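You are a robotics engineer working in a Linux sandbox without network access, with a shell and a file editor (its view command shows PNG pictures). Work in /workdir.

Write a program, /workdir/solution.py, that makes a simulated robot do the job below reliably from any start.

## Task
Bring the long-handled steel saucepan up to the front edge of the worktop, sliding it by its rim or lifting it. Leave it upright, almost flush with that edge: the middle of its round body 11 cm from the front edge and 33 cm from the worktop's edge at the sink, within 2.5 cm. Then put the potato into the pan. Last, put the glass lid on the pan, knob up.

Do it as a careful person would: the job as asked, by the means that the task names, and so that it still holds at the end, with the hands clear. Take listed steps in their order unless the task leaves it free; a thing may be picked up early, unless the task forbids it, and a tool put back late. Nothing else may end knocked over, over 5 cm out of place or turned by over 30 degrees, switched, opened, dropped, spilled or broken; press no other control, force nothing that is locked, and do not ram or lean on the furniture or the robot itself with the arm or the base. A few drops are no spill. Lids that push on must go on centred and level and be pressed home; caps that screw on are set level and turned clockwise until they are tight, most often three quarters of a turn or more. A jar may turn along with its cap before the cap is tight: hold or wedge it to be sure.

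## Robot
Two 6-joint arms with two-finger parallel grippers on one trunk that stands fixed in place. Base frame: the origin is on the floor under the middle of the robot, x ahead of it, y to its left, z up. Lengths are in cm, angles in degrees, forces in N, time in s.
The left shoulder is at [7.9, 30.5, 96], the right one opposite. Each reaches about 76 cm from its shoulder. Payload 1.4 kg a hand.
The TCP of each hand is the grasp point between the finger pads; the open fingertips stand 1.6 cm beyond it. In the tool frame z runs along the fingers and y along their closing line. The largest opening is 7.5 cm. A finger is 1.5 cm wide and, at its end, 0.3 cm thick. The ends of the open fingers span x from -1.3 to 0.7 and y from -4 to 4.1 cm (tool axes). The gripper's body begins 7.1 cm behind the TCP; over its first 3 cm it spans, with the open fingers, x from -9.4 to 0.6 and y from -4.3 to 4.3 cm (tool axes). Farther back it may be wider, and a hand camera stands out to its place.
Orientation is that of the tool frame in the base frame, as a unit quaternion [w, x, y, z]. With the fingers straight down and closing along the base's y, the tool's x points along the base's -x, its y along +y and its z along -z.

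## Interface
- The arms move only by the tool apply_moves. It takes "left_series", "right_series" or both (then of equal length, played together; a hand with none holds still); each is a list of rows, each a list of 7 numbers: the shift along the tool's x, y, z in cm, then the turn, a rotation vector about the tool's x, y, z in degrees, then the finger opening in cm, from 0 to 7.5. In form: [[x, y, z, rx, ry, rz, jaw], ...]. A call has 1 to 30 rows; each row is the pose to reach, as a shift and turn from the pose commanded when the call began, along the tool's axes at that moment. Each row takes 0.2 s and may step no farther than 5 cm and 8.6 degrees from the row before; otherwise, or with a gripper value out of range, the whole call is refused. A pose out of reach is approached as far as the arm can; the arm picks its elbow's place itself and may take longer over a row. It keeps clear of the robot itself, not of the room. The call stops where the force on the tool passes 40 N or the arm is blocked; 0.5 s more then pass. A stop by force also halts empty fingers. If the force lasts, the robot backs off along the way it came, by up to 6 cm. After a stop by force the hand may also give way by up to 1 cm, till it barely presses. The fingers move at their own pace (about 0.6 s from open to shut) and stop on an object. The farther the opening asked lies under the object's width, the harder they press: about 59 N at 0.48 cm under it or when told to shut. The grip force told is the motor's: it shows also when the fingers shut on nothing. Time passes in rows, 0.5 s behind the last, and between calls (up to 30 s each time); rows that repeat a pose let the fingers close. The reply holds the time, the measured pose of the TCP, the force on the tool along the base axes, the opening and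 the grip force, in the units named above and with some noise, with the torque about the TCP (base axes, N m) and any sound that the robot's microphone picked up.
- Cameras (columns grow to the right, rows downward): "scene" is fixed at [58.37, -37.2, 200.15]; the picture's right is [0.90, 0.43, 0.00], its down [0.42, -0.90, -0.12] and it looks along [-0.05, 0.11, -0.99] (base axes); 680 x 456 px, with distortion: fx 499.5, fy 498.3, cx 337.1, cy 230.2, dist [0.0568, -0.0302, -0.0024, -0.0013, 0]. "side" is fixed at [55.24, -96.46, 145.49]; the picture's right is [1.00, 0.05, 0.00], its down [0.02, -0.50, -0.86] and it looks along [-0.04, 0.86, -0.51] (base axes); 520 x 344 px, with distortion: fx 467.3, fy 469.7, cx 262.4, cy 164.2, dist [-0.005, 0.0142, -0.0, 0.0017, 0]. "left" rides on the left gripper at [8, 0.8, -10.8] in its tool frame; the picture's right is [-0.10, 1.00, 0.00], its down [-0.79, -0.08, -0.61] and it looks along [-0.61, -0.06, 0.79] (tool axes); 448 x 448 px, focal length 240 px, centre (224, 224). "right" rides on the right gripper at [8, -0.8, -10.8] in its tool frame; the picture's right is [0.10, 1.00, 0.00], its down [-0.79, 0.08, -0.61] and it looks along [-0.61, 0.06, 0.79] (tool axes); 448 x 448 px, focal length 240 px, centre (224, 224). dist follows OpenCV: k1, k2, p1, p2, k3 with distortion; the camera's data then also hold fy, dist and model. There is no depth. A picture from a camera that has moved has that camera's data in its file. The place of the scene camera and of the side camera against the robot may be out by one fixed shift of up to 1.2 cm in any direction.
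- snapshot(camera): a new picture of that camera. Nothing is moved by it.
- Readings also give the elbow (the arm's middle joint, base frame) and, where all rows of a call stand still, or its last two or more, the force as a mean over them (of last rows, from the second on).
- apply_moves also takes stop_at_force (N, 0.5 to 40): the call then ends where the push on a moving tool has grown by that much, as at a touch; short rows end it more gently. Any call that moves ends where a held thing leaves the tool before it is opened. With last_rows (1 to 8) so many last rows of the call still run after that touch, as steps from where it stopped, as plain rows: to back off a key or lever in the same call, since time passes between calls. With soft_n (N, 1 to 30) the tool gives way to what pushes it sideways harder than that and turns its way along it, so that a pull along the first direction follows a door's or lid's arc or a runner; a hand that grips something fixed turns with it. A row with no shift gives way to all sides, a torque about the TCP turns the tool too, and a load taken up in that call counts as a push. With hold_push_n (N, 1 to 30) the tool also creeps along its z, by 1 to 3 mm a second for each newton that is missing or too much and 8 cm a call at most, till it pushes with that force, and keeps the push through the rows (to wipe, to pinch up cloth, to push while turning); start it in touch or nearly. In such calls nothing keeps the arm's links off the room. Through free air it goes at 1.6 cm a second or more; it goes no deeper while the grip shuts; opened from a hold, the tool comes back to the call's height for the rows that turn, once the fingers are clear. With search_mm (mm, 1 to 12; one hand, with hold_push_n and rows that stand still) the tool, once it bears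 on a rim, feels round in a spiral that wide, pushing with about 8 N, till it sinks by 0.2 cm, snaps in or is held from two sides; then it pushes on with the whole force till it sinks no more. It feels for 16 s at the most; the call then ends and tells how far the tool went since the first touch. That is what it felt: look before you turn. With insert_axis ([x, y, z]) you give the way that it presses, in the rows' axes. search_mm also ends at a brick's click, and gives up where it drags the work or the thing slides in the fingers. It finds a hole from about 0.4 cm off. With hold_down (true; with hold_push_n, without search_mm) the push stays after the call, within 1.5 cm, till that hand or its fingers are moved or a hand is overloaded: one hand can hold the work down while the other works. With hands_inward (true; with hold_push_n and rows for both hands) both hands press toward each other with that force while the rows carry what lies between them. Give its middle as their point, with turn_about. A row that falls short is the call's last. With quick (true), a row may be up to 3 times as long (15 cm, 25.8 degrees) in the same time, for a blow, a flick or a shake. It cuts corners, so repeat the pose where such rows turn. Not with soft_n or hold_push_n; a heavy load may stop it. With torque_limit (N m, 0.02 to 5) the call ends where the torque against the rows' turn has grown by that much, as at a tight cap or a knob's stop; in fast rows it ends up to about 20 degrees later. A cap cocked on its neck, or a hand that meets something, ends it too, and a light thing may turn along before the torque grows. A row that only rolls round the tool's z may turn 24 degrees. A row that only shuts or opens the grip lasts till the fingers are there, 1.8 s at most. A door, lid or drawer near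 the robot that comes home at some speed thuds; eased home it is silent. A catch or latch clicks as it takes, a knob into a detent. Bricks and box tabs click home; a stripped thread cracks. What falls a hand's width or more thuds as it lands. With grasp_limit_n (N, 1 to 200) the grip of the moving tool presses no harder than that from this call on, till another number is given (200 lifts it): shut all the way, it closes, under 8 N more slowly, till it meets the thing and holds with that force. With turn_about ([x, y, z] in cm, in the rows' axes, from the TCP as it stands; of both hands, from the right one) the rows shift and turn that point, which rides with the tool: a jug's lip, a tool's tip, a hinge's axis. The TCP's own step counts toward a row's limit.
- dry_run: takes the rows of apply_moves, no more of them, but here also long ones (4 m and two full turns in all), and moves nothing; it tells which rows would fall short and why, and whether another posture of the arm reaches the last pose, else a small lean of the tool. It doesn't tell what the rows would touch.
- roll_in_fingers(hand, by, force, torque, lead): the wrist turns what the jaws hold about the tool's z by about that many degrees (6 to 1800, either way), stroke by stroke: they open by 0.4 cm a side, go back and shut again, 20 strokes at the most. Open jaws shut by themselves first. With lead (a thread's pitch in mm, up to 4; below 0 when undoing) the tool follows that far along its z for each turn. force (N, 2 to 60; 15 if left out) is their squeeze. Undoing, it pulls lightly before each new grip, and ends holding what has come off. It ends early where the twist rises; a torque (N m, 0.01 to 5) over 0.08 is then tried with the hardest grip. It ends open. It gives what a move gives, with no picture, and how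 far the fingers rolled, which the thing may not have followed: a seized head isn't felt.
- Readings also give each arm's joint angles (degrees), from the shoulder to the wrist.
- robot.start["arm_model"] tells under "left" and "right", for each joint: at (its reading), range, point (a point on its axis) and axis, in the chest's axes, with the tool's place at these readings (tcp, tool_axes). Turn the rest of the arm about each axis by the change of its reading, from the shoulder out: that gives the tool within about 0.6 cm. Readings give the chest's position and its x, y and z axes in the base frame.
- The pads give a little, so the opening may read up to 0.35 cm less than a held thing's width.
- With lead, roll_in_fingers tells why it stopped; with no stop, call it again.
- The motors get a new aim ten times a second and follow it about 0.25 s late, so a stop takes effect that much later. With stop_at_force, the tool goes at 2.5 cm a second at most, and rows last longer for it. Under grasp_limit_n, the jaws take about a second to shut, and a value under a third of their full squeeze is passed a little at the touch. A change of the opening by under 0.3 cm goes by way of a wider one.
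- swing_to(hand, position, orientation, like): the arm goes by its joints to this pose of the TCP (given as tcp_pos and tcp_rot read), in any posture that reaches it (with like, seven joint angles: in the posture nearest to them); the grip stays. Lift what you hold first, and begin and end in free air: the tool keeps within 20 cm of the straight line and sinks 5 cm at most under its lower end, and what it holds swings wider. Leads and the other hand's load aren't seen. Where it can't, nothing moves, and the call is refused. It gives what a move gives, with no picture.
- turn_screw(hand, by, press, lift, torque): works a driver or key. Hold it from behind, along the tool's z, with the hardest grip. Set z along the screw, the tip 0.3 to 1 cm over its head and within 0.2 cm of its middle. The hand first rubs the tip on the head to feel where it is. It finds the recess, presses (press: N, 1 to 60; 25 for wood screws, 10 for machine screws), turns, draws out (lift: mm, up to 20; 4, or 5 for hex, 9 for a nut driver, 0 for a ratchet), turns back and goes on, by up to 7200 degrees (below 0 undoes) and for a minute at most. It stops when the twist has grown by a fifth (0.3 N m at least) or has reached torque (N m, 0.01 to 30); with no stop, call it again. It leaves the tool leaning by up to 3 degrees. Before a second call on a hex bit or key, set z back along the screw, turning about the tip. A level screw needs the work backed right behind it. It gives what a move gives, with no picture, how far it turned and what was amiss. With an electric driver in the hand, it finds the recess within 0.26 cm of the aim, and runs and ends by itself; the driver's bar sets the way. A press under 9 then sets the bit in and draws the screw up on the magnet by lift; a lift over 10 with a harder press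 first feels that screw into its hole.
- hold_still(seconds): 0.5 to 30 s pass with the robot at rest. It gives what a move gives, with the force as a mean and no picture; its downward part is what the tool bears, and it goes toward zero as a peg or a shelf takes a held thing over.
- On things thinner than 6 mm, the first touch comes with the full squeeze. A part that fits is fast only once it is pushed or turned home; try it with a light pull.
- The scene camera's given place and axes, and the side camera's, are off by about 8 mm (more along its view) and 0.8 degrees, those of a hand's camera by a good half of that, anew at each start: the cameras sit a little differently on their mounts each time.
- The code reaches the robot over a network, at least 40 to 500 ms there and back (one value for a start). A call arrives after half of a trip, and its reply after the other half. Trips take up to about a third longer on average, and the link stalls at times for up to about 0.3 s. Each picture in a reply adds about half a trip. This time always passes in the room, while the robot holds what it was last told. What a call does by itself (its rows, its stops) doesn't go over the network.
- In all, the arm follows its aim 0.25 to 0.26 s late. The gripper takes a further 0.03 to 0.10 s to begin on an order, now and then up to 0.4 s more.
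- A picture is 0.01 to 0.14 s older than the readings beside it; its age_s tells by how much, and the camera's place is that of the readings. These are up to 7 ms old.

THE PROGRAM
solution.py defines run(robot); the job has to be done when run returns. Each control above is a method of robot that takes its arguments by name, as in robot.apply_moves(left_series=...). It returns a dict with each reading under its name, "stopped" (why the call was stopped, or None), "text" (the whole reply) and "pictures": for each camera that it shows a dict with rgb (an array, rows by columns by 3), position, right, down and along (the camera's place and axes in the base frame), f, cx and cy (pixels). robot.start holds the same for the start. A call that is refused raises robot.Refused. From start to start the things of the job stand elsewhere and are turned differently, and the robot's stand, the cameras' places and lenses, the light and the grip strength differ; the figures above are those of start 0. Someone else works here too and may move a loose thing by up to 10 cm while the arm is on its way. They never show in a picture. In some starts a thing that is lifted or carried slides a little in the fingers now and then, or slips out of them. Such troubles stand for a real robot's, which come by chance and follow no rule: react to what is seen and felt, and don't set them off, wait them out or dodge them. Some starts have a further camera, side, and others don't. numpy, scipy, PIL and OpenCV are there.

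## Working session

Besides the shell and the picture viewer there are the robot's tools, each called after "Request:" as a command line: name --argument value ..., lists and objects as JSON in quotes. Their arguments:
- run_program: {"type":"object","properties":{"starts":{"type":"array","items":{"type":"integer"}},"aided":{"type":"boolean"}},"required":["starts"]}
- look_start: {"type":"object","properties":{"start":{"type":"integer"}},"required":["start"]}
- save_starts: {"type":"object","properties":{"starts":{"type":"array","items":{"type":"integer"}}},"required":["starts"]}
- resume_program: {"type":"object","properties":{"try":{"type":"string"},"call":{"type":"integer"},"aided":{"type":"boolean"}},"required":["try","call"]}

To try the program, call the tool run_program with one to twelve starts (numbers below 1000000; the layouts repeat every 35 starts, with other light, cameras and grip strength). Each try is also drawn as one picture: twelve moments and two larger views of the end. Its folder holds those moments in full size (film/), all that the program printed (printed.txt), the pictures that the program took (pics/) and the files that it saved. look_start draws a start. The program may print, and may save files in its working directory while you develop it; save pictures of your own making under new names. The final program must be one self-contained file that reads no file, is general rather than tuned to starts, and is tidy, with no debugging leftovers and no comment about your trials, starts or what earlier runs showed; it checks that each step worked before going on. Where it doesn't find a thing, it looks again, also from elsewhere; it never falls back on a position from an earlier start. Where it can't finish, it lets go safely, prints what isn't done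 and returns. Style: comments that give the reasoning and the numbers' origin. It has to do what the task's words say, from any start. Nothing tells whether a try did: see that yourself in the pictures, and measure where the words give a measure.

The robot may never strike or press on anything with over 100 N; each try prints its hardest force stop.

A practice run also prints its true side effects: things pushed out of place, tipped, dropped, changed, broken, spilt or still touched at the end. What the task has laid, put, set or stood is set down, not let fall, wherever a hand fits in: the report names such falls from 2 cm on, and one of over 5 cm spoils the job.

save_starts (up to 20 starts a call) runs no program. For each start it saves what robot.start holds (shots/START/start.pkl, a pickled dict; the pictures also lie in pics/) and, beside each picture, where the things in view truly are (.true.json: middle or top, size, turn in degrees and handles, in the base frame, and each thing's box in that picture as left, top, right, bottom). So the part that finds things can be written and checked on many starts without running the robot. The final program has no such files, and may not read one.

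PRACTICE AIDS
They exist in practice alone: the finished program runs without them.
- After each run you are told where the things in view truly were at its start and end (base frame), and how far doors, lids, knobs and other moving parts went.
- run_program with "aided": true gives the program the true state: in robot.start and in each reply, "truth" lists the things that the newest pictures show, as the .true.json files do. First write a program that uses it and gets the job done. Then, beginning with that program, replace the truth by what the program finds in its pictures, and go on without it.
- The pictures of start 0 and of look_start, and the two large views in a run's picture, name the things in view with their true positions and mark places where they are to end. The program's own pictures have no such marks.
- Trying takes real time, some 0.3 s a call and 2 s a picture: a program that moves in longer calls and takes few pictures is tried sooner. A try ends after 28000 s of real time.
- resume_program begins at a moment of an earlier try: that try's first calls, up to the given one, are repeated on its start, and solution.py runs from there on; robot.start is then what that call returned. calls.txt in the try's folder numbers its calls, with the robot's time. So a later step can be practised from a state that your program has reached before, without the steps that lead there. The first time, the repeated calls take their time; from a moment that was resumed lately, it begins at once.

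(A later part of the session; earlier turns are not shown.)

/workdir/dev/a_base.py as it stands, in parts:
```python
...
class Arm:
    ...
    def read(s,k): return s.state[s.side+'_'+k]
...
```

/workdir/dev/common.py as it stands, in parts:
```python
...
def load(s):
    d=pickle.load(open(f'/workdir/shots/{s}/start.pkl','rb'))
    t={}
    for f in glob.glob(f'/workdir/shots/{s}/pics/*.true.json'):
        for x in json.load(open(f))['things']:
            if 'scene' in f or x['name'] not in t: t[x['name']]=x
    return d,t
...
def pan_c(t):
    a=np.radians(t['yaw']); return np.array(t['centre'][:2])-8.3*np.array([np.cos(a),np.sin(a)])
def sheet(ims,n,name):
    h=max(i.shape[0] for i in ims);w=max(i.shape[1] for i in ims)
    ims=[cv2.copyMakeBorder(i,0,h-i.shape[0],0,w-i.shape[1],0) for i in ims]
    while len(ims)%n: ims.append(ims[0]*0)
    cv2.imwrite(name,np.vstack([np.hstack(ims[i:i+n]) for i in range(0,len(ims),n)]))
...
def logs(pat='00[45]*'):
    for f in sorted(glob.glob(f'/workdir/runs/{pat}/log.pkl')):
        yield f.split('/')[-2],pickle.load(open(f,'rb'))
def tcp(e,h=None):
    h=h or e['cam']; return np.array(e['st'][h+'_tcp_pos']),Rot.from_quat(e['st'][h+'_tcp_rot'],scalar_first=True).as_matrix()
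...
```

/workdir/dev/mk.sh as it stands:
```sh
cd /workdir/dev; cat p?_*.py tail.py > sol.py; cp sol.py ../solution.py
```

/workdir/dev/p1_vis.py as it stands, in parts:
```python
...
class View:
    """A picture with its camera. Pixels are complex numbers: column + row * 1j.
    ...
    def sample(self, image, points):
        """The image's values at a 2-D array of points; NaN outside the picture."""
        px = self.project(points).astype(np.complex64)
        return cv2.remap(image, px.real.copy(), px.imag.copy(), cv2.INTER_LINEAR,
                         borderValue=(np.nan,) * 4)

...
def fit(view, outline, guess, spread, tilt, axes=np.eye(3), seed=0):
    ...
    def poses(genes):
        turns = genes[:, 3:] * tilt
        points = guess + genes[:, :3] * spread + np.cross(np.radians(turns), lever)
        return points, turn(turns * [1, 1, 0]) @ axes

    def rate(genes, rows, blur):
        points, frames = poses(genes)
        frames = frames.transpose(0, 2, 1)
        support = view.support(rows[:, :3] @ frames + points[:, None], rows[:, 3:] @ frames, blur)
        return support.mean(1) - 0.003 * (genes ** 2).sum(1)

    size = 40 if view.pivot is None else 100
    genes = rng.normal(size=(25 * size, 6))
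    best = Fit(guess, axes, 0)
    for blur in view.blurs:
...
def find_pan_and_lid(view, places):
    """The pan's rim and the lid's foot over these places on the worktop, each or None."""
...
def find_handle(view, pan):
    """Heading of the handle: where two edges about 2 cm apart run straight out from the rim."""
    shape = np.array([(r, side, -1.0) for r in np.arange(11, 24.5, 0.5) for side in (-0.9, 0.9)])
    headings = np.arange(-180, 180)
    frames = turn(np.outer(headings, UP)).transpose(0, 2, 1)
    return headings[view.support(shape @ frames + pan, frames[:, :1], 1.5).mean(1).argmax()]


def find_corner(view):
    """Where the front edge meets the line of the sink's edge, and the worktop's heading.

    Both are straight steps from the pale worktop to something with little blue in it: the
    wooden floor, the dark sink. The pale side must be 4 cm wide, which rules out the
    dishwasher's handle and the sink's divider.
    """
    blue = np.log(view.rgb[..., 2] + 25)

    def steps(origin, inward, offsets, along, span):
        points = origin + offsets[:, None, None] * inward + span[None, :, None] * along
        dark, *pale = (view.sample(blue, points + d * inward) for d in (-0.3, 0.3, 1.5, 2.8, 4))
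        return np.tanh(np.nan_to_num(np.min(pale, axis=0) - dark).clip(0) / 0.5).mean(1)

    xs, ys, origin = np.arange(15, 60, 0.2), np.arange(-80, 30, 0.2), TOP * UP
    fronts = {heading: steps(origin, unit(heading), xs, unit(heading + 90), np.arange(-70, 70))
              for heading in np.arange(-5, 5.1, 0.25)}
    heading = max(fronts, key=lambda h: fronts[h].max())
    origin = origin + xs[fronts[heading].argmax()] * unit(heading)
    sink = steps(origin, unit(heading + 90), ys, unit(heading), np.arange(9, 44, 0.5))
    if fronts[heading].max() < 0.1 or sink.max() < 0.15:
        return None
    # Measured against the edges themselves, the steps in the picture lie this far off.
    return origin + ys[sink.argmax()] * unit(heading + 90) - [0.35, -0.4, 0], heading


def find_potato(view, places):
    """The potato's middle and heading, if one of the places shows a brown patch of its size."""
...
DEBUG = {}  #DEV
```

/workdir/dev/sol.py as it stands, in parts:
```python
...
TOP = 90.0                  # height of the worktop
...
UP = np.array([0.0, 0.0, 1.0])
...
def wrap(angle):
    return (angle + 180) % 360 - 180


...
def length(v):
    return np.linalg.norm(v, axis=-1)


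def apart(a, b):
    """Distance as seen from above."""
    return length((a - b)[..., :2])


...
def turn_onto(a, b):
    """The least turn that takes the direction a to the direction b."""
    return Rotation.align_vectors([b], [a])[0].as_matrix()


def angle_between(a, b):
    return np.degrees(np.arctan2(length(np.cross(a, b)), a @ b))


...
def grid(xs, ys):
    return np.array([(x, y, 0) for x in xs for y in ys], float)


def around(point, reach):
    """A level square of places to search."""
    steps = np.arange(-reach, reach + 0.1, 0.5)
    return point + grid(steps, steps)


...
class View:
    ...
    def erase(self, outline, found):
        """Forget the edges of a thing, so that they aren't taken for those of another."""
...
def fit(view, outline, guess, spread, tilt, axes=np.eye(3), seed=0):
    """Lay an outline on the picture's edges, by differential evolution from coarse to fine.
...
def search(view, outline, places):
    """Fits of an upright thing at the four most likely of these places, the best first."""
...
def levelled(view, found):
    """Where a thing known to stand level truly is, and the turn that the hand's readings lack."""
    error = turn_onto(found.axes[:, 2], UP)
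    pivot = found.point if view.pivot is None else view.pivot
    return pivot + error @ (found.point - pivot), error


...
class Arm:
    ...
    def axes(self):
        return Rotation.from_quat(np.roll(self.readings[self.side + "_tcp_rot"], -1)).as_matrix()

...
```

```bash
cd /workdir/dev; cat > ed.py <<'E'
def sub(f,a,b):
    s=open(f).read(); assert s.count(a)==1,(f,a,s.count(a)); open(f,'w').write(s.replace(a,b))
E
python3 - <<'E'
from ed import sub
sub('p1_vis.py','''        points, frames = poses(genes)
        frames = frames.transpose(0, 2, 1)
        support = view.support(rows[:, :3] @ frames + points[:, None], rows[:, 3:] @ frames, blur)
        return support.mean(1) - 0.003 * (genes ** 2).sum(1)
''','''        points, frames = poses(genes)
        # Seen edge-on, hoops shrink to a line that any straight edge would bear out. No
        # camera is brought within 3 cm of their plane, so such poses don't count.
        height = abs(((view.eye - points) * frames[..., 2]).sum(1))
        frames = frames.transpose(0, 2, 1)
        support = view.support(rows[:, :3] @ frames + points[:, None], rows[:, 3:] @ frames, blur)
        return support.mean(1) * np.clip(height - 2.5, 0, 1) - 0.003 * (genes ** 2).sum(1)
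''')
sub('p1_vis.py','''    wooden floor, the dark sink. The pale side must be 4 cm wide, which rules out the
    dishwasher's handle and the sink's divider.
    """
    blue = np.log(view.rgb[..., 2] + 25)
''','''    wooden floor, the dark sink. The pale side must be 4 cm wide, which rules out the
    dishwasher's handle, and about as pale as the worktop, which rules out the colander.
    """
    blue = np.log(view.rgb[..., 2] + 25)
    ahead = view.sample(blue, grid(range(45, 80, 2), range(-40, 60, 2))[None] + TOP * UP)
    blue = np.maximum(blue, np.nanpercentile(ahead, 70) - 0.7)
''')
sub('p1_vis.py','''    if fronts[heading].max() < 0.1 or''','''    DEBUG.update(front=fronts[heading], sink=sink)  #DEV
    if fronts[heading].max() < 0.1 or''')
E
sh mk.sh; cat > u1.py <<'E'
from common import *
from sol import *
import sol,sys,time,os
def cases():
    for s in sorted(int(x) for x in os.listdir('/workdir/shots')):
        d,t=load(s); yield s,d['pictures']['scene'],t
    for n,L in logs('00[89]*'):
        s=int(n[9:]); yield s,[e for e in L if e.get('cam')=='scene'][0]['pic'],load(s%35)[1]
def margin(a):
    i=a.argmax(); return a.max(),np.max(np.r_[a[:max(i-10,0)],a[i+10:]])
R=[]
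for n,pic,T in cases():
    v=View(pic); c,h=find_corner(v)
    T0=load(n%35)[1]
    c0=np.array(T0['bottle brush']['centre'][:2])+[-30.5,-63]
    e0=c[:2]-c0; r=[n,*e0,h,*margin(DEBUG['front']),*margin(DEBUG['sink'])]
    if len(sys.argv)>1:
        P=c+grid(np.arange(2,52,.8),np.arange(0,80,.8)); sol._OUT.clear()
        pan,lid=find_pan_and_lid(v,P); po=find_potato(v,P+2.65*UP)
        if pan is None or lid is None or po is None: print(n,'MISSING',pan,lid,po,sol._OUT); continue
        r+=[*(pan[:2]-pan_c(T['saucepan'])-e0),*(lid[:2]-T['saucepan lid']['centre'][:2]-e0),*(po[0][:2]-T['potato']['centre'][:2]-e0),*[float(x) for x in sol._OUT[0].split() if x[0] in '0-'],wrap(find_handle(v,pan)+90),wrap(2*(po[1]-T['potato']['yaw']))/2]
    R.append(r)
R=np.array(R); names='n ex ey h f1 f2 s1 s2 px py lx ly ox oy sp sl son handle poth'.split()
for k in range(1,R.shape[1]):
    o=np.argsort(R[:,k]); print(names[k],'med %.2f'%np.median(R[:,k]),'low',[(int(R[i,0]),round(float(R[i,k]),2)) for i in o[:3]],'high',[(int(R[i,0]),round(float(R[i,k]),2)) for i in o[-3:]])
for a,b in (4,5),(6,7):
    q=R[:,b]/R[:,a]; print('ratio',[(int(R[i,0]),round(float(q[i]),2)) for i in np.argsort(q)[-5:]])
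E
time python3 u1.py
```

```text
ex med -0.20 low [(216, -3.8), (34, -2.39), (22, -2.35)] high [(31, 1.98), (211, 2.22), (13, 2.45)]
ey med -0.19 low [(223, -3.15), (224, -2.8), (105, -2.34)] high [(22, 1.8), (259, 2.66), (222, 2.8)]
h med 0.00 low [(216, -1.5), (7, -1.0), (200, -1.0)] high [(13, 1.0), (241, 1.0), (226, 1.25)]
f1 med 0.53 low [(231, 0.33), (208, 0.36), (200, 0.38)] high [(212, 0.83), (247, 0.85), (114, 0.89)]
f2 med 0.05 low [(105, 0.03), (106, 0.03), (28, 0.03)] high [(22, 0.09), (225, 0.09), (201, 0.09)]
s1 med 0.70 low [(232, 0.4), (26, 0.43), (22, 0.43)] high [(225, 0.89), (228, 0.89), (106, 0.9)]
s2 med 0.12 low [(28, 0.07), (9, 0.07), (229, 0.08)] high [(21, 0.27), (37, 0.29), (31, 0.3)]
ratio [(3, 0.18), (36, 0.18), (20, 0.18), (26, 0.19), (232, 0.19)]
ratio [(232, 0.35), (21, 0.38), (31, 0.39), (22, 0.41), (215, 0.45)]
real	0m42.953s
user	0m41.417s
sys	0m0.692s
```

```bash
cd /workdir/dev; time python3 u1.py all
```

```text
ex med -0.20 low [(216, -3.8), (34, -2.39), (22, -2.35)] high [(31, 1.98), (211, 2.22), (13, 2.45)]
ey med -0.19 low [(223, -3.15), (224, -2.8), (105, -2.34)] high [(22, 1.8), (259, 2.66), (222, 2.8)]
h med 0.00 low [(216, -1.5), (7, -1.0), (200, -1.0)] high [(13, 1.0), (241, 1.0), (226, 1.25)]
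f1 med 0.53 low [(231, 0.33), (208, 0.36), (200, 0.38)] high [(212, 0.83), (247, 0.85), (114, 0.89)]
f2 med 0.05 low [(105, 0.03), (106, 0.03), (28, 0.03)] high [(22, 0.09), (225, 0.09), (201, 0.09)]
s1 med 0.70 low [(232, 0.4), (26, 0.43), (22, 0.43)] high [(225, 0.89), (228, 0.89), (106, 0.9)]
s2 med 0.12 low [(28, 0.07), (9, 0.07), (229, 0.08)] high [(21, 0.27), (37, 0.29), (31, 0.3)]
px med 0.16 low [(209, -0.73), (13, -0.64), (211, -0.6)] high [(224, 1.08), (216, 1.23), (26, 1.28)]
py med 0.11 low [(225, -1.04), (7, -0.65), (222, -0.63)] high [(2, 0.9), (20, 1.07), (241, 1.19)]
lx med 0.01 low [(226, -1.07), (13, -1.05), (211, -0.96)] high [(23, 1.06), (26, 1.14), (216, 1.54)]
ly med 0.31 low [(225, -0.9), (222, -0.76), (112, -0.75)] high [(202, 1.66), (20, 1.77), (224, 1.97)]
ox med -0.01 low [(211, -0.5), (218, -0.46), (231, -0.45)] high [(34, 0.45), (224, 0.53), (200, 1.17)]
oy med 0.06 low [(237, -0.23), (29, -0.2), (27, -0.16)] high [(214, 0.47), (2, 0.48), (20, 0.49)]
sp med 0.41 low [(202, 0.27), (18, 0.32), (113, 0.33)] high [(219, 0.51), (234, 0.51), (217, 0.52)]
sl med 0.48 low [(20, 0.35), (221, 0.35), (34, 0.37)] high [(23, 0.54), (231, 0.55), (39, 0.56)]
son med 0.26 low [(223, 0.19), (113, 0.19), (6, 0.2)] high [(207, 0.36), (114, 0.39), (201, 0.4)]
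handle med -1.00 low [(225, -3.0), (0, -2.0), (23, -2.0)] high [(253, 1.0), (119, 1.0), (209, 2.0)]
poth med -5.77 low [(200, -48.98), (9, -11.48), (208, -9.72)] high [(26, -1.81), (234, -0.31), (23, 6.81)]
ratio [(3, 0.18), (36, 0.18), (20, 0.18), (26, 0.19), (232, 0.19)]
ratio [(232, 0.35), (21, 0.38), (31, 0.39), (22, 0.41), (215, 0.45)]
real	2m45.416s
user	2m41.672s
sys	0m5.035s
```

```bash
cd /workdir/dev; cat > v1.py <<'E'
from common import *
import sol as S, time
for name,L in logs('00[78]*'):
    pics=[e for e in L if 'pic' in e]; k=0
    for i,e in enumerate(pics):
        if e['cam']=='scene' or e['cam']=='side' or abs(e['st'][e['cam']+'_gripper_width']-5.5)>0.15: continue
        p,R=tcp(e); o=pics[i-1]; g=np.r_[pan_c(o['T']['saucepan']),S.RIM_Z]; mv=pan_c(e['T']['saucepan'])-g[:2]
        if S.angle_between(R[:,2],-S.UP)<40 and S.length(mv)<1: continue
        k+=1
        if k>4: break
        p,R=tcp(o); v=S.View(o['pic'],p)
        f=S.fit(v,S.pan_outline,g,1.2,3); rim,err=S.levelled(v,f)
        p,R=tcp(e); v=S.View(e['pic'],p); out=[]
        for seed in range(2):
            f2=S.fit(v,S.pan_outline,p+err.T@(rim-p),.8,2,err.T,seed=seed); rim2,err2=S.levelled(v,f2); out+=['%.2f'%f2.score,rim2-rim]
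        print(name,e['n'],'tilt %.0f'%S.angle_between(R[:,2],-S.UP),'h %.1f'%((v.eye-f2.point)@f2.axes[:,2]),'%.2f'%f.score,*out,'moved',mv)
E
python3 v1.py
```

```text
007_start0 13 tilt 60 h 3.5 0.59 0.24 [ 0.61  1.13 -0.31] 0.24 [ 0.61  1.13 -0.31] moved [0. 0.]
007_start10 11 tilt 56 h 3.6 0.67 0.32 [0.13 0.31 0.42] 0.32 [0.19 0.37 0.39] moved [0. 0.]
007_start11 16 tilt 59 h 3.5 0.69 0.24 [ 2.04  1.58 -0.55] 0.24 [ 2.04  1.58 -0.55] moved [0. 0.]
007_start18 13 tilt 64 h 3.5 0.74 0.11 [ 2.27  1.41 -1.21] 0.11 [ 2.27  1.42 -1.22] moved [0. 0.]
007_start18 41 tilt 19 h 12.2 0.66 0.11 [ 2.22 -4.58 -0.62] 0.11 [ 2.23 -4.57 -0.73] moved [ 1.99 -4.99]
007_start23 14 tilt 58 h 3.8 0.64 0.29 [ 0.43  1.09 -0.3 ] 0.39 [-0.26  0.32  0.09] moved [0. 0.]
007_start27 15 tilt 48 h 4.9 0.61 0.34 [-0.28 -0.3  -0.21] 0.30 [ 0.2  -1.32 -0.77] moved [0. 0.]
007_start27 81 tilt 17 h 11.5 0.62 0.02 [ 0.63 -2.43  0.73] 0.03 [ 1.31 -2.2   0.22] moved [-5.14  7.56]
007_start31 12 tilt 56 h 4.5 0.68 0.40 [0.76 0.26 0.05] 0.40 [0.77 0.25 0.04] moved [0. 0.]
007_start7 39 tilt 58 h 3.5 0.64 0.28 [ 1.36  0.82 -0.41] 0.28 [ 1.36  0.82 -0.4 ] moved [0. 0.]
008_start105 14 tilt 62 h 4.5 0.59 0.25 [-0.21  0.65 -0.12] 0.24 [-0.22  0.66 -0.11] moved [0. 0.]
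008_start106 13 tilt 51 h 5.5 0.56 0.35 [-0.2   0.63  0.25] 0.35 [-0.21  0.64  0.25] moved [0. 0.]
008_start107 12 tilt 53 h 5.0 0.63 0.32 [ 0.61  0.49 -0.33] 0.31 [ 0.53  0.49 -0.29] moved [0. 0.]
008_start108 18 tilt 65 h 6.0 0.63 0.28 [-0.46  0.14  0.35] 0.26 [-0.29  0.59  0.01] moved [0. 0.]
008_start108 27 tilt 65 h 5.9 0.63 0.25 [-0.32  0.77 -0.11] 0.25 [-0.3   0.8  -0.12] moved [0. 0.]
008_start108 35 tilt 65 h 5.4 0.63 0.28 [-0.26  0.62  0.2 ] 0.28 [-0.33  0.53  0.27] moved [0. 0.]
008_start108 82 tilt 43 h 8.1 0.41 0.34 [ 0.65 -0.21 -0.34] 0.34 [ 0.63 -0.23 -0.32] moved [0. 0.]
008_start109 13 tilt 62 h 5.0 0.55 0.26 [ 0.4   0.97 -0.37] 0.26 [ 0.41  0.99 -0.37] moved [0. 0.]
008_start109 22 tilt 69 h 5.0 0.53 0.21 [-0.59 -0.31  0.33] 0.15 [ 0.84  1.11 -0.39] moved [0. 0.]
008_start109 34 tilt 69 h 5.3 0.55 0.18 [ 0.55  0.88 -0.33] 0.18 [ 0.52  0.86 -0.35] moved [0. 0.]
008_start109 43 tilt 69 h 4.5 0.54 0.21 [ 0.49  0.78 -0.16] 0.21 [ 0.48  0.78 -0.15] moved [0. 0.]
008_start110 15 tilt 58 h 5.2 0.68 0.34 [ 0.36  0.36 -0.15] 0.34 [ 0.36  0.35 -0.15] moved [0. 0.]
008_start111 15 tilt 60 h 5.7 0.65 0.34 [0.25 0.19 0.19] 0.34 [0.25 0.18 0.18] moved [0. 0.]
008_start112 41 tilt 60 h 4.4 0.68 0.34 [ 0.53 -0.03 -0.12] 0.34 [ 0.54 -0.02 -0.12] moved [0. 0.]
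008_start114 13 tilt 56 h 5.1 0.69 0.33 [ 0.61  0.34 -0.23] 0.35 [ 0.42  0.2  -0.12] moved [0. 0.]
008_start119 13 tilt 51 h 4.8 0.62 0.37 [ 0.2   0.55 -0.39] 0.40 [-0.15  0.54 -0.21] moved [0. 0.]
008_start119 24 tilt 52 h 5.2 0.65 0.41 [ 0.01  0.59 -0.33] 0.41 [ 0.01  0.59 -0.33] moved [0. 0.]
008_start132 12 tilt 48 h 5.4 0.46 0.29 [ 0.9  -0.05 -0.38] 0.29 [ 0.9  -0.04 -0.38] moved [0. 0.]
```

```bash
cd /workdir/dev; grep -h scores ../runs/008*/notes.txt | awk '$5<0.3' | sort | uniq | awk '{printf "%s/%s/%s ", $3,$5,$8}'; echo; python3 - <<'E'
from common import *
sheet([np.ascontiguousarray(load(s)[0]['pictures']['scene']['rgb'][:,:,::-1]) for s in (200,202)],2,'v1.png')
E
cat > v5.py <<'E'
from common import *
import sol as S, time, sys
for name,L in logs('00[78]*'):
    pics=[e for e in L if 'pic' in e]; prev=None; k=0
    for i,e in enumerate(pics):
        if e['cam'] in('scene','side') or 'saucepan lid' not in e['T']: prev=None; continue
        p,R=tcp(e); t=e['T']['saucepan lid']; c=np.array(t['centre'])-2.9*S.UP; w=e['st'][e['cam']+'_gripper_width']
        d=S.length(c+5.2*S.UP-p)
        if w<7 or d>6 or c[2]>95: continue
        v=S.View(e['pic'],p)
        if prev is None: prev=S.fit(v,S.lid_outline,c,1.2,3); continue
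        k+=1
        if k>2: break
        out=[]
        for sp,ti in ((1.2,3),(.4,1.2)):
          for seed in range(2):
            f=S.fit(v,S.lid_outline,prev.point,sp,ti,prev.axes,seed=seed); out+=['%.2f %.1f %.1f |'%(f.score,S.length(f.point+5.2*f.axes[:,2]-prev.point-5.2*prev.axes[:,2]),S.angle_between(f.axes[:,2],prev.axes[:,2]))]
        print(name,e['n'],'tilt %.0f'%S.angle_between(R[:,2],-S.UP),'h %.1f'%((v.eye-f.point)@f.axes[:,2]),'%.2f'%prev.score,'|',*out); prev=f
E
python3 v5.py
```

```text
0.28/0.20/0.30 0.29/0.16/0.27 0.30/0.14/0.37 0.30/0.15/0.27 0.30/0.15/0.28 0.30/0.16/0.27 0.31/0.14/0.38 0.31/0.15/0.27 0.31/0.15/0.28 0.31/0.16/0.28 0.32/0.13/0.19 0.32/0.13/0.20 0.32/0.13/0.21 0.32/0.13/0.36 0.32/0.13/0.44 0.33/0.12/0.48 0.33/0.13/0.20 0.33/0.13/0.21 0.34/0.12/0.39 0.34/0.13/0.21 0.34/0.15/0.38 0.38/0.17/0.36 0.39/0.09/0.46 
007_start0 73 tilt 49 h 6.4 0.53 | 0.51 0.1 0.1 | 0.51 0.1 0.0 | 0.51 0.1 0.1 | 0.51 0.1 0.0 |
007_start10 66 tilt 48 h 6.0 0.45 | 0.43 0.1 0.0 | 0.43 0.1 0.0 | 0.44 0.1 0.0 | 0.44 0.1 0.0 |
007_start10 68 tilt 48 h 6.2 0.44 | 0.41 0.0 0.0 | 0.41 0.0 0.0 | 0.41 0.0 0.0 | 0.41 0.0 0.0 |
007_start11 182 tilt 53 h 6.1 0.51 | 0.51 0.2 0.0 | 0.51 0.2 0.0 | 0.51 0.2 0.0 | 0.51 0.2 0.0 |
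007_start11 184 tilt 54 h 6.3 0.51 | 0.46 0.0 0.1 | 0.46 0.0 0.1 | 0.46 0.0 0.1 | 0.46 0.0 0.1 |
007_start18 136 tilt 55 h 4.9 0.60 | 0.49 0.1 0.3 | 0.49 0.1 0.3 | 0.48 0.1 0.4 | 0.48 0.1 0.4 |
007_start18 138 tilt 55 h 4.7 0.48 | 0.49 0.1 0.3 | 0.49 0.1 0.3 | 0.49 0.1 0.3 | 0.49 0.1 0.3 |
007_start23 63 tilt 53 h 6.1 0.61 | 0.58 0.2 0.1 | 0.58 0.2 0.2 | 0.58 0.2 0.1 | 0.58 0.2 0.1 |
007_start23 65 tilt 54 h 6.2 0.58 | 0.54 0.0 0.1 | 0.54 0.0 0.1 | 0.54 0.0 0.1 | 0.54 0.0 0.1 |
007_start31 59 tilt 32 h 10.5 0.45 | 0.43 0.1 0.5 | 0.43 0.1 0.4 | 0.43 0.2 0.5 | 0.43 0.2 0.4 |
007_start7 15 tilt 25 h 11.1 0.65 | 0.61 0.2 0.0 | 0.62 0.2 0.0 | 0.62 0.2 0.0 | 0.62 0.2 0.0 |
007_start7 17 tilt 26 h 11.3 0.62 | 0.56 0.2 0.2 | 0.30 0.5 5.5 | 0.56 0.2 0.2 | 0.56 0.2 0.2 |
008_start105 60 tilt 48 h 6.2 0.52 | 0.49 0.3 0.2 | 0.49 0.3 0.2 | 0.49 0.3 0.2 | 0.49 0.3 0.2 |
008_start105 62 tilt 49 h 6.3 0.49 | 0.46 0.0 0.1 | 0.46 0.0 0.1 | 0.46 0.0 0.1 | 0.46 0.0 0.1 |
008_start106 59 tilt 49 h 5.8 0.57 | 0.57 0.0 0.2 | 0.58 0.0 0.2 | 0.58 0.0 0.2 | 0.58 0.0 0.2 |
008_start106 61 tilt 50 h 5.9 0.58 | 0.55 0.0 0.0 | 0.54 0.0 0.0 | 0.55 0.0 0.0 | 0.55 0.0 0.0 |
008_start107 62 tilt 22 h 11.5 0.58 | 0.25 0.5 5.3 | 0.25 0.5 5.3 | 0.49 0.2 0.1 | 0.49 0.2 0.2 |
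008_start108 127 tilt 60 h 4.8 0.44 | 0.39 0.4 0.1 | 0.39 0.4 0.2 | 0.39 0.4 0.1 | 0.39 0.4 0.1 |
008_start108 139 tilt 60 h 4.6 0.44 | 0.41 0.3 0.2 | 0.41 0.3 0.3 | 0.41 0.3 0.2 | 0.41 0.3 0.3 |
008_start109 159 tilt 35 h 9.0 0.65 | 0.59 0.0 0.1 | 0.59 0.0 0.1 | 0.59 0.0 0.1 | 0.59 0.0 0.1 |
008_start109 161 tilt 36 h 9.3 0.59 | 0.56 0.2 0.1 | 0.56 0.2 0.2 | 0.56 0.2 0.2 | 0.56 0.2 0.2 |
008_start110 63 tilt 34 h 8.8 0.44 | 0.42 0.1 0.2 | 0.42 0.1 0.1 | 0.42 0.1 0.1 | 0.42 0.1 0.1 |
008_start110 65 tilt 35 h 8.9 0.42 | 0.41 0.0 0.1 | 0.41 0.0 0.1 | 0.41 0.0 0.0 | 0.41 0.0 0.1 |
008_start111 62 tilt 55 h 3.9 0.46 | 0.42 0.2 0.3 | 0.42 0.2 0.2 | 0.42 0.2 0.3 | 0.42 0.2 0.3 |
008_start111 74 tilt 54 h 3.9 0.49 | 0.40 0.1 0.3 | 0.40 0.1 0.3 | 0.40 0.1 0.3 | 0.41 0.1 0.3 |
008_start112 16 tilt 25 h 11.5 0.65 | 0.54 0.2 0.2 | 0.54 0.2 0.1 | 0.54 0.2 0.2 | 0.54 0.2 0.1 |
008_start112 18 tilt 26 h 11.6 0.54 | 0.24 0.8 7.5 | 0.24 0.8 7.5 | 0.52 0.2 0.1 | 0.52 0.2 0.1 |
008_start114 71 tilt 34 h 9.3 0.49 | 0.42 0.1 0.2 | 0.42 0.1 0.2 | 0.42 0.1 0.2 | 0.42 0.1 0.2 |
008_start119 74 tilt 30 h 9.7 0.57 | 0.26 0.4 5.4 | 0.26 0.4 5.4 | 0.50 0.1 0.3 | 0.50 0.1 0.3 |
008_start119 76 tilt 27 h 10.6 0.50 | 0.23 1.2 10.6 | 0.21 0.8 7.2 | 0.48 0.0 0.2 | 0.48 0.0 0.2 |
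008_start132 58 tilt 20 h 11.5 0.42 | 0.41 0.3 0.2 | 0.41 0.3 0.2 | 0.41 0.3 0.2 | 0.41 0.3 0.2 |
008_start132 60 tilt 19 h 11.5 0.41 | 0.41 0.0 0.1 | 0.42 0.0 0.1 | 0.42 0.0 0.1 | 0.42 0.0 0.1 |
```

View /workdir/dev/v1.png

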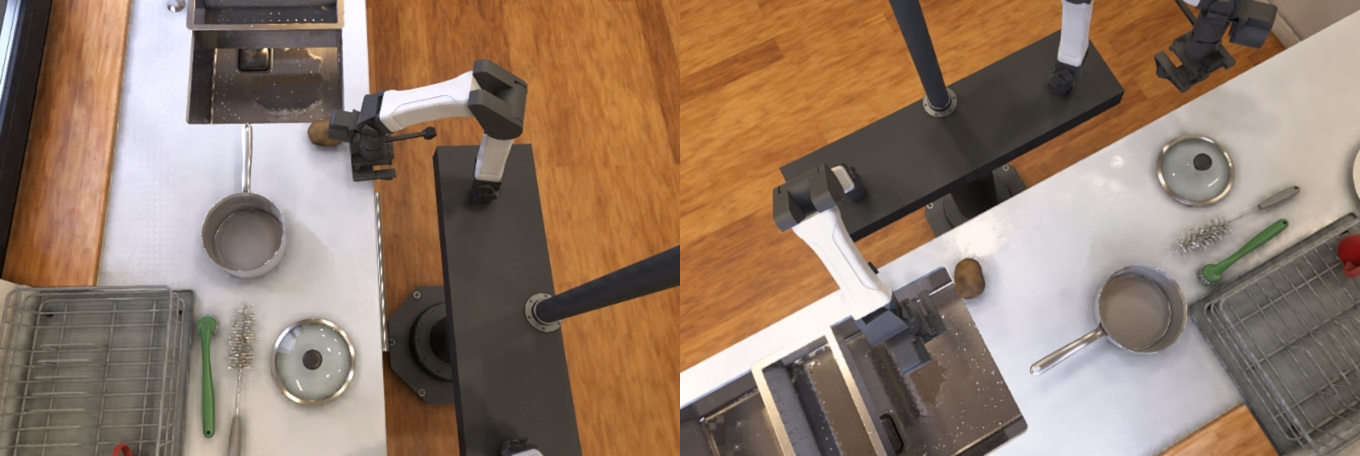

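```bash
cd /workdir/dev; cat > v6.py <<'E'
from common import *
import sol as S, time, sys
for name,L in logs(sys.argv[1]):
    G=None; pw=None
    for e in L:
        if 'pic' not in e:
            for h in ('left','right'):
                w=e['st'][h+'_gripper_width']
                if pw and pw[h]>7 and 3.3<w<4.3: G=tcp(e,h)[1]
            pw={h:e['st'][h+'_gripper_width'] for h in ('left','right')}; continue
        if e['cam'] in('scene','side') or 'saucepan lid' not in e['T'] or 'saucepan' not in e['T']: continue
        p,R=tcp(e); t=e['T']['saucepan lid']; c=np.array(t['centre']); w=e['st'][e['cam']+'_gripper_width']; pc=np.r_[pan_c(e['T']['saucepan']),S.RIM_Z]
        if not 3.3<w<4.3 or not 2<S.apart(c,pc)<10: continue
        v=S.View(e['pic'],p); up=R@G[2]; PR=((.4,1.2),(.7,2.2),(1.2,3.5))
        fs=[S.fit(v,S.lid_outline,p-5.2*up,sp,ti,S.turn_onto(S.UP,up),seed=k) for k,(sp,ti) in enumerate(PR)]; lid=max(fs,key=lambda f:f.score)
        l2=S.fit(v,S.lid_outline,lid.point,.3,1,lid.axes,seed=5)
        v.erase(S.lid_outline,l2)
        ps=[S.fit(v,S.pan_outline,pc+[.7,-.7,0],sp,ti,seed=k) for k,(sp,ti) in enumerate(PR)]+S.search(v,S.pan_outline,S.around(pc,7))[:1]; pan=max(ps,key=lambda f:f.score)
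        p2=S.fit(v,S.pan_outline,pan.point,.3,1,pan.axes,seed=5)
        def err(lid,pan):
            rim,er=S.levelled(v,pan); return er@(lid.point+2.9*lid.axes[:,2]-pan.point)-(c-pc),'%.1f'%S.angle_between(lid.axes[:,2],pan.axes[:,2])
        print(name[9:],e['n'],'t%.0f'%S.angle_between(R[:,2],-S.UP),np.array([f.score for f in fs+[l2]]),np.array([f.score for f in ps+[p2]]),*err(lid,pan),*err(l2,p2),t['tilt'])
E
python3 v6.py '00[78]*'
```

```text
0 82 t48 [0.4  0.43 0.43 0.44] [0.45 0.47 0.48 0.48 0.49] [ 0.02  0.16 -0.06] 0.9 [ 0.02  0.15 -0.05] 0.8 1
10 76 t49 [0.34 0.34 0.35 0.35] [0.43 0.46 0.46 0.47 0.47] [ 0.1   0.09 -0.01] 0.5 [0.09 0.08 0.  ] 0.7 1
11 192 t54 [0.43 0.46 0.29 0.49] [0.24 0.26 0.27 0.28 0.28] [-0.03  0.24  0.09] 2.6 [-0.02  0.26  0.1 ] 2.5 1
11 194 t52 [0.43 0.47 0.27 0.46] [0.37 0.44 0.46 0.46 0.48] [0.09 0.16 0.02] 2.2 [0.07 0.12 0.03] 2.7 2
11 197 t54 [0.41 0.45 0.25 0.46] [0.41 0.48 0.5  0.5  0.51] [-0.03  0.18 -0.01] 0.2 [-0.03  0.18 -0.01] 0.2 0
18 149 t53 [0.42 0.42 0.43 0.42] [0.49 0.5  0.5  0.5  0.5 ] [-0.06  0.16 -0.03] 0.5 [-0.06  0.16 -0.02] 0.7 0
23 74 t53 [0.51 0.54 0.55 0.55] [0.29 0.3  0.31 0.31 0.31] [-0.48  0.02  0.19] 3.2 [-0.44  0.05  0.17] 3.3 1
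23 77 t50 [0.48 0.5  0.51 0.52] [0.36 0.39 0.4  0.4  0.4 ] [-0.15  0.16  0.02] 3.5 [-0.16  0.17  0.03] 3.5 3
23 79 t53 [0.5  0.52 0.53 0.53] [0.48 0.52 0.53 0.53 0.54] [-0.19  0.14  0.02] 0.8 [-0.18  0.14  0.02] 0.8 1
31 66 t32 [0.45 0.46 0.46 0.46] [0.26 0.29 0.3  0.3  0.31] [0.1  0.05 0.34] 2.2 [0.11 0.02 0.29] 2.1 0
31 69 t35 [0.43 0.44 0.44 0.44] [0.31 0.34 0.34 0.34 0.35] [-0.09  0.12  0.22] 1.0 [-0.1   0.11  0.2 ] 1.1 2
7 137 t46 [0.48 0.51 0.51 0.52] [0.52 0.56 0.57 0.57 0.58] [-0.31 -0.37 -0.05] 0.8 [-0.31 -0.36 -0.04] 0.8 1
105 72 t49 [0.36 0.38 0.39 0.39] [0.45 0.47 0.48 0.48 0.48] [-0.02  0.21 -0.07] 3.1 [-0.03  0.22 -0.07] 3.1 3
105 75 t46 [0.39 0.41 0.42 0.42] [0.43 0.45 0.46 0.45 0.46] [-0.04  0.16  0.03] 0.3 [-0.04  0.15  0.03] 0.2 0
106 70 t51 [0.45 0.46 0.47 0.46] [0.46 0.48 0.48 0.48 0.49] [-0.06  0.11  0.  ] 0.7 [-0.07  0.1  -0.01] 0.7 1
107 68 t22 [0.48 0.49 0.49 0.5 ] [0.41 0.44 0.45 0.45 0.46] [0.09 0.02 0.04] 0.9 [0.09 0.02 0.05] 1.0 1
109 168 t36 [0.54 0.55 0.55 0.55] [0.31 0.32 0.32 0.33 0.33] [-0.14  0.14 -0.14] 1.9 [-0.12  0.14 -0.12] 1.7 1
109 170 t36 [0.55 0.56 0.56 0.56] [0.43 0.44 0.44 0.44 0.44] [0.16 0.15 0.04] 1.4 [0.14 0.11 0.03] 1.4 1
110 72 t36 [0.36 0.37 0.37 0.31] [0.33 0.36 0.37 0.37 0.37] [-0.04  0.06  0.02] 0.4 [-0.04 -0.02  0.01] 0.9 1
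111 86 t57 [0.18 0.19 0.2  0.2 ] [0.26 0.28 0.38 0.38 0.38] [ 0.57 -1.61 -0.96] 4.4 [ 0.54 -1.59 -0.95] 4.6 9
111 118 t56 [0.33 0.35 0.35 0.35] [0.3  0.35 0.37 0.37 0.38] [ 0.06 -0.02  0.01] 0.6 [ 0.07 -0.01  0.02] 0.6 1
112 102 t40 [0.51 0.53 0.54 0.54] [0.38 0.42 0.43 0.43 0.43] [-0.23 -0.25 -0.07] 0.4 [-0.25 -0.24 -0.02] 0.6 0
114 78 t35 [0.39 0.41 0.23 0.41] [0.33 0.36 0.38 0.39 0.39] [ 0.07 -0.09  0.06] 0.8 [ 0.09 -0.09  0.06] 0.9 1
114 81 t36 [0.37 0.39 0.24 0.39] [0.32 0.36 0.37 0.37 0.37] [0.02 0.05 0.14] 0.4 [0.01 0.04 0.17] 0.5 1
119 98 t32 [0.44 0.46 0.22 0.48] [0.38 0.44 0.46 0.47 0.46] [0.11 0.15 0.01] 0.5 [0.08 0.12 0.03] 0.6 1
119 101 t40 [0.25 0.45 0.46 0.47] [0.44 0.5  0.51 0.52 0.52] [-0.01  0.08 -0.04] 8.8 [-0.03  0.09 -0.06] 8.9 9
119 103 t33 [0.24 0.43 0.44 0.45] [0.41 0.47 0.49 0.49 0.49] [ 0.06  0.17 -0.03] 1.4 [0.03 0.16 0.01] 1.3 2
132 70 t20 [0.32 0.39 0.4  0.41] [0.22 0.3  0.31 0.32 0.33] [ 0.3  -0.01  0.12] 0.5 [ 0.28 -0.04  0.13] 0.6 2
132 72 t21 [0.33 0.39 0.41 0.42] [0.25 0.32 0.34 0.34 0.36] [ 0.01 -0.04  0.04] 2.2 [-0.01 -0.05  0.1 ] 2.0 3
132 74 t19 [0.34 0.4  0.42 0.43] [0.27 0.35 0.37 0.37 0.39] [-0.    0.07  0.  ] 0.5 [ 0.    0.08 -0.04] 0.5 1
```

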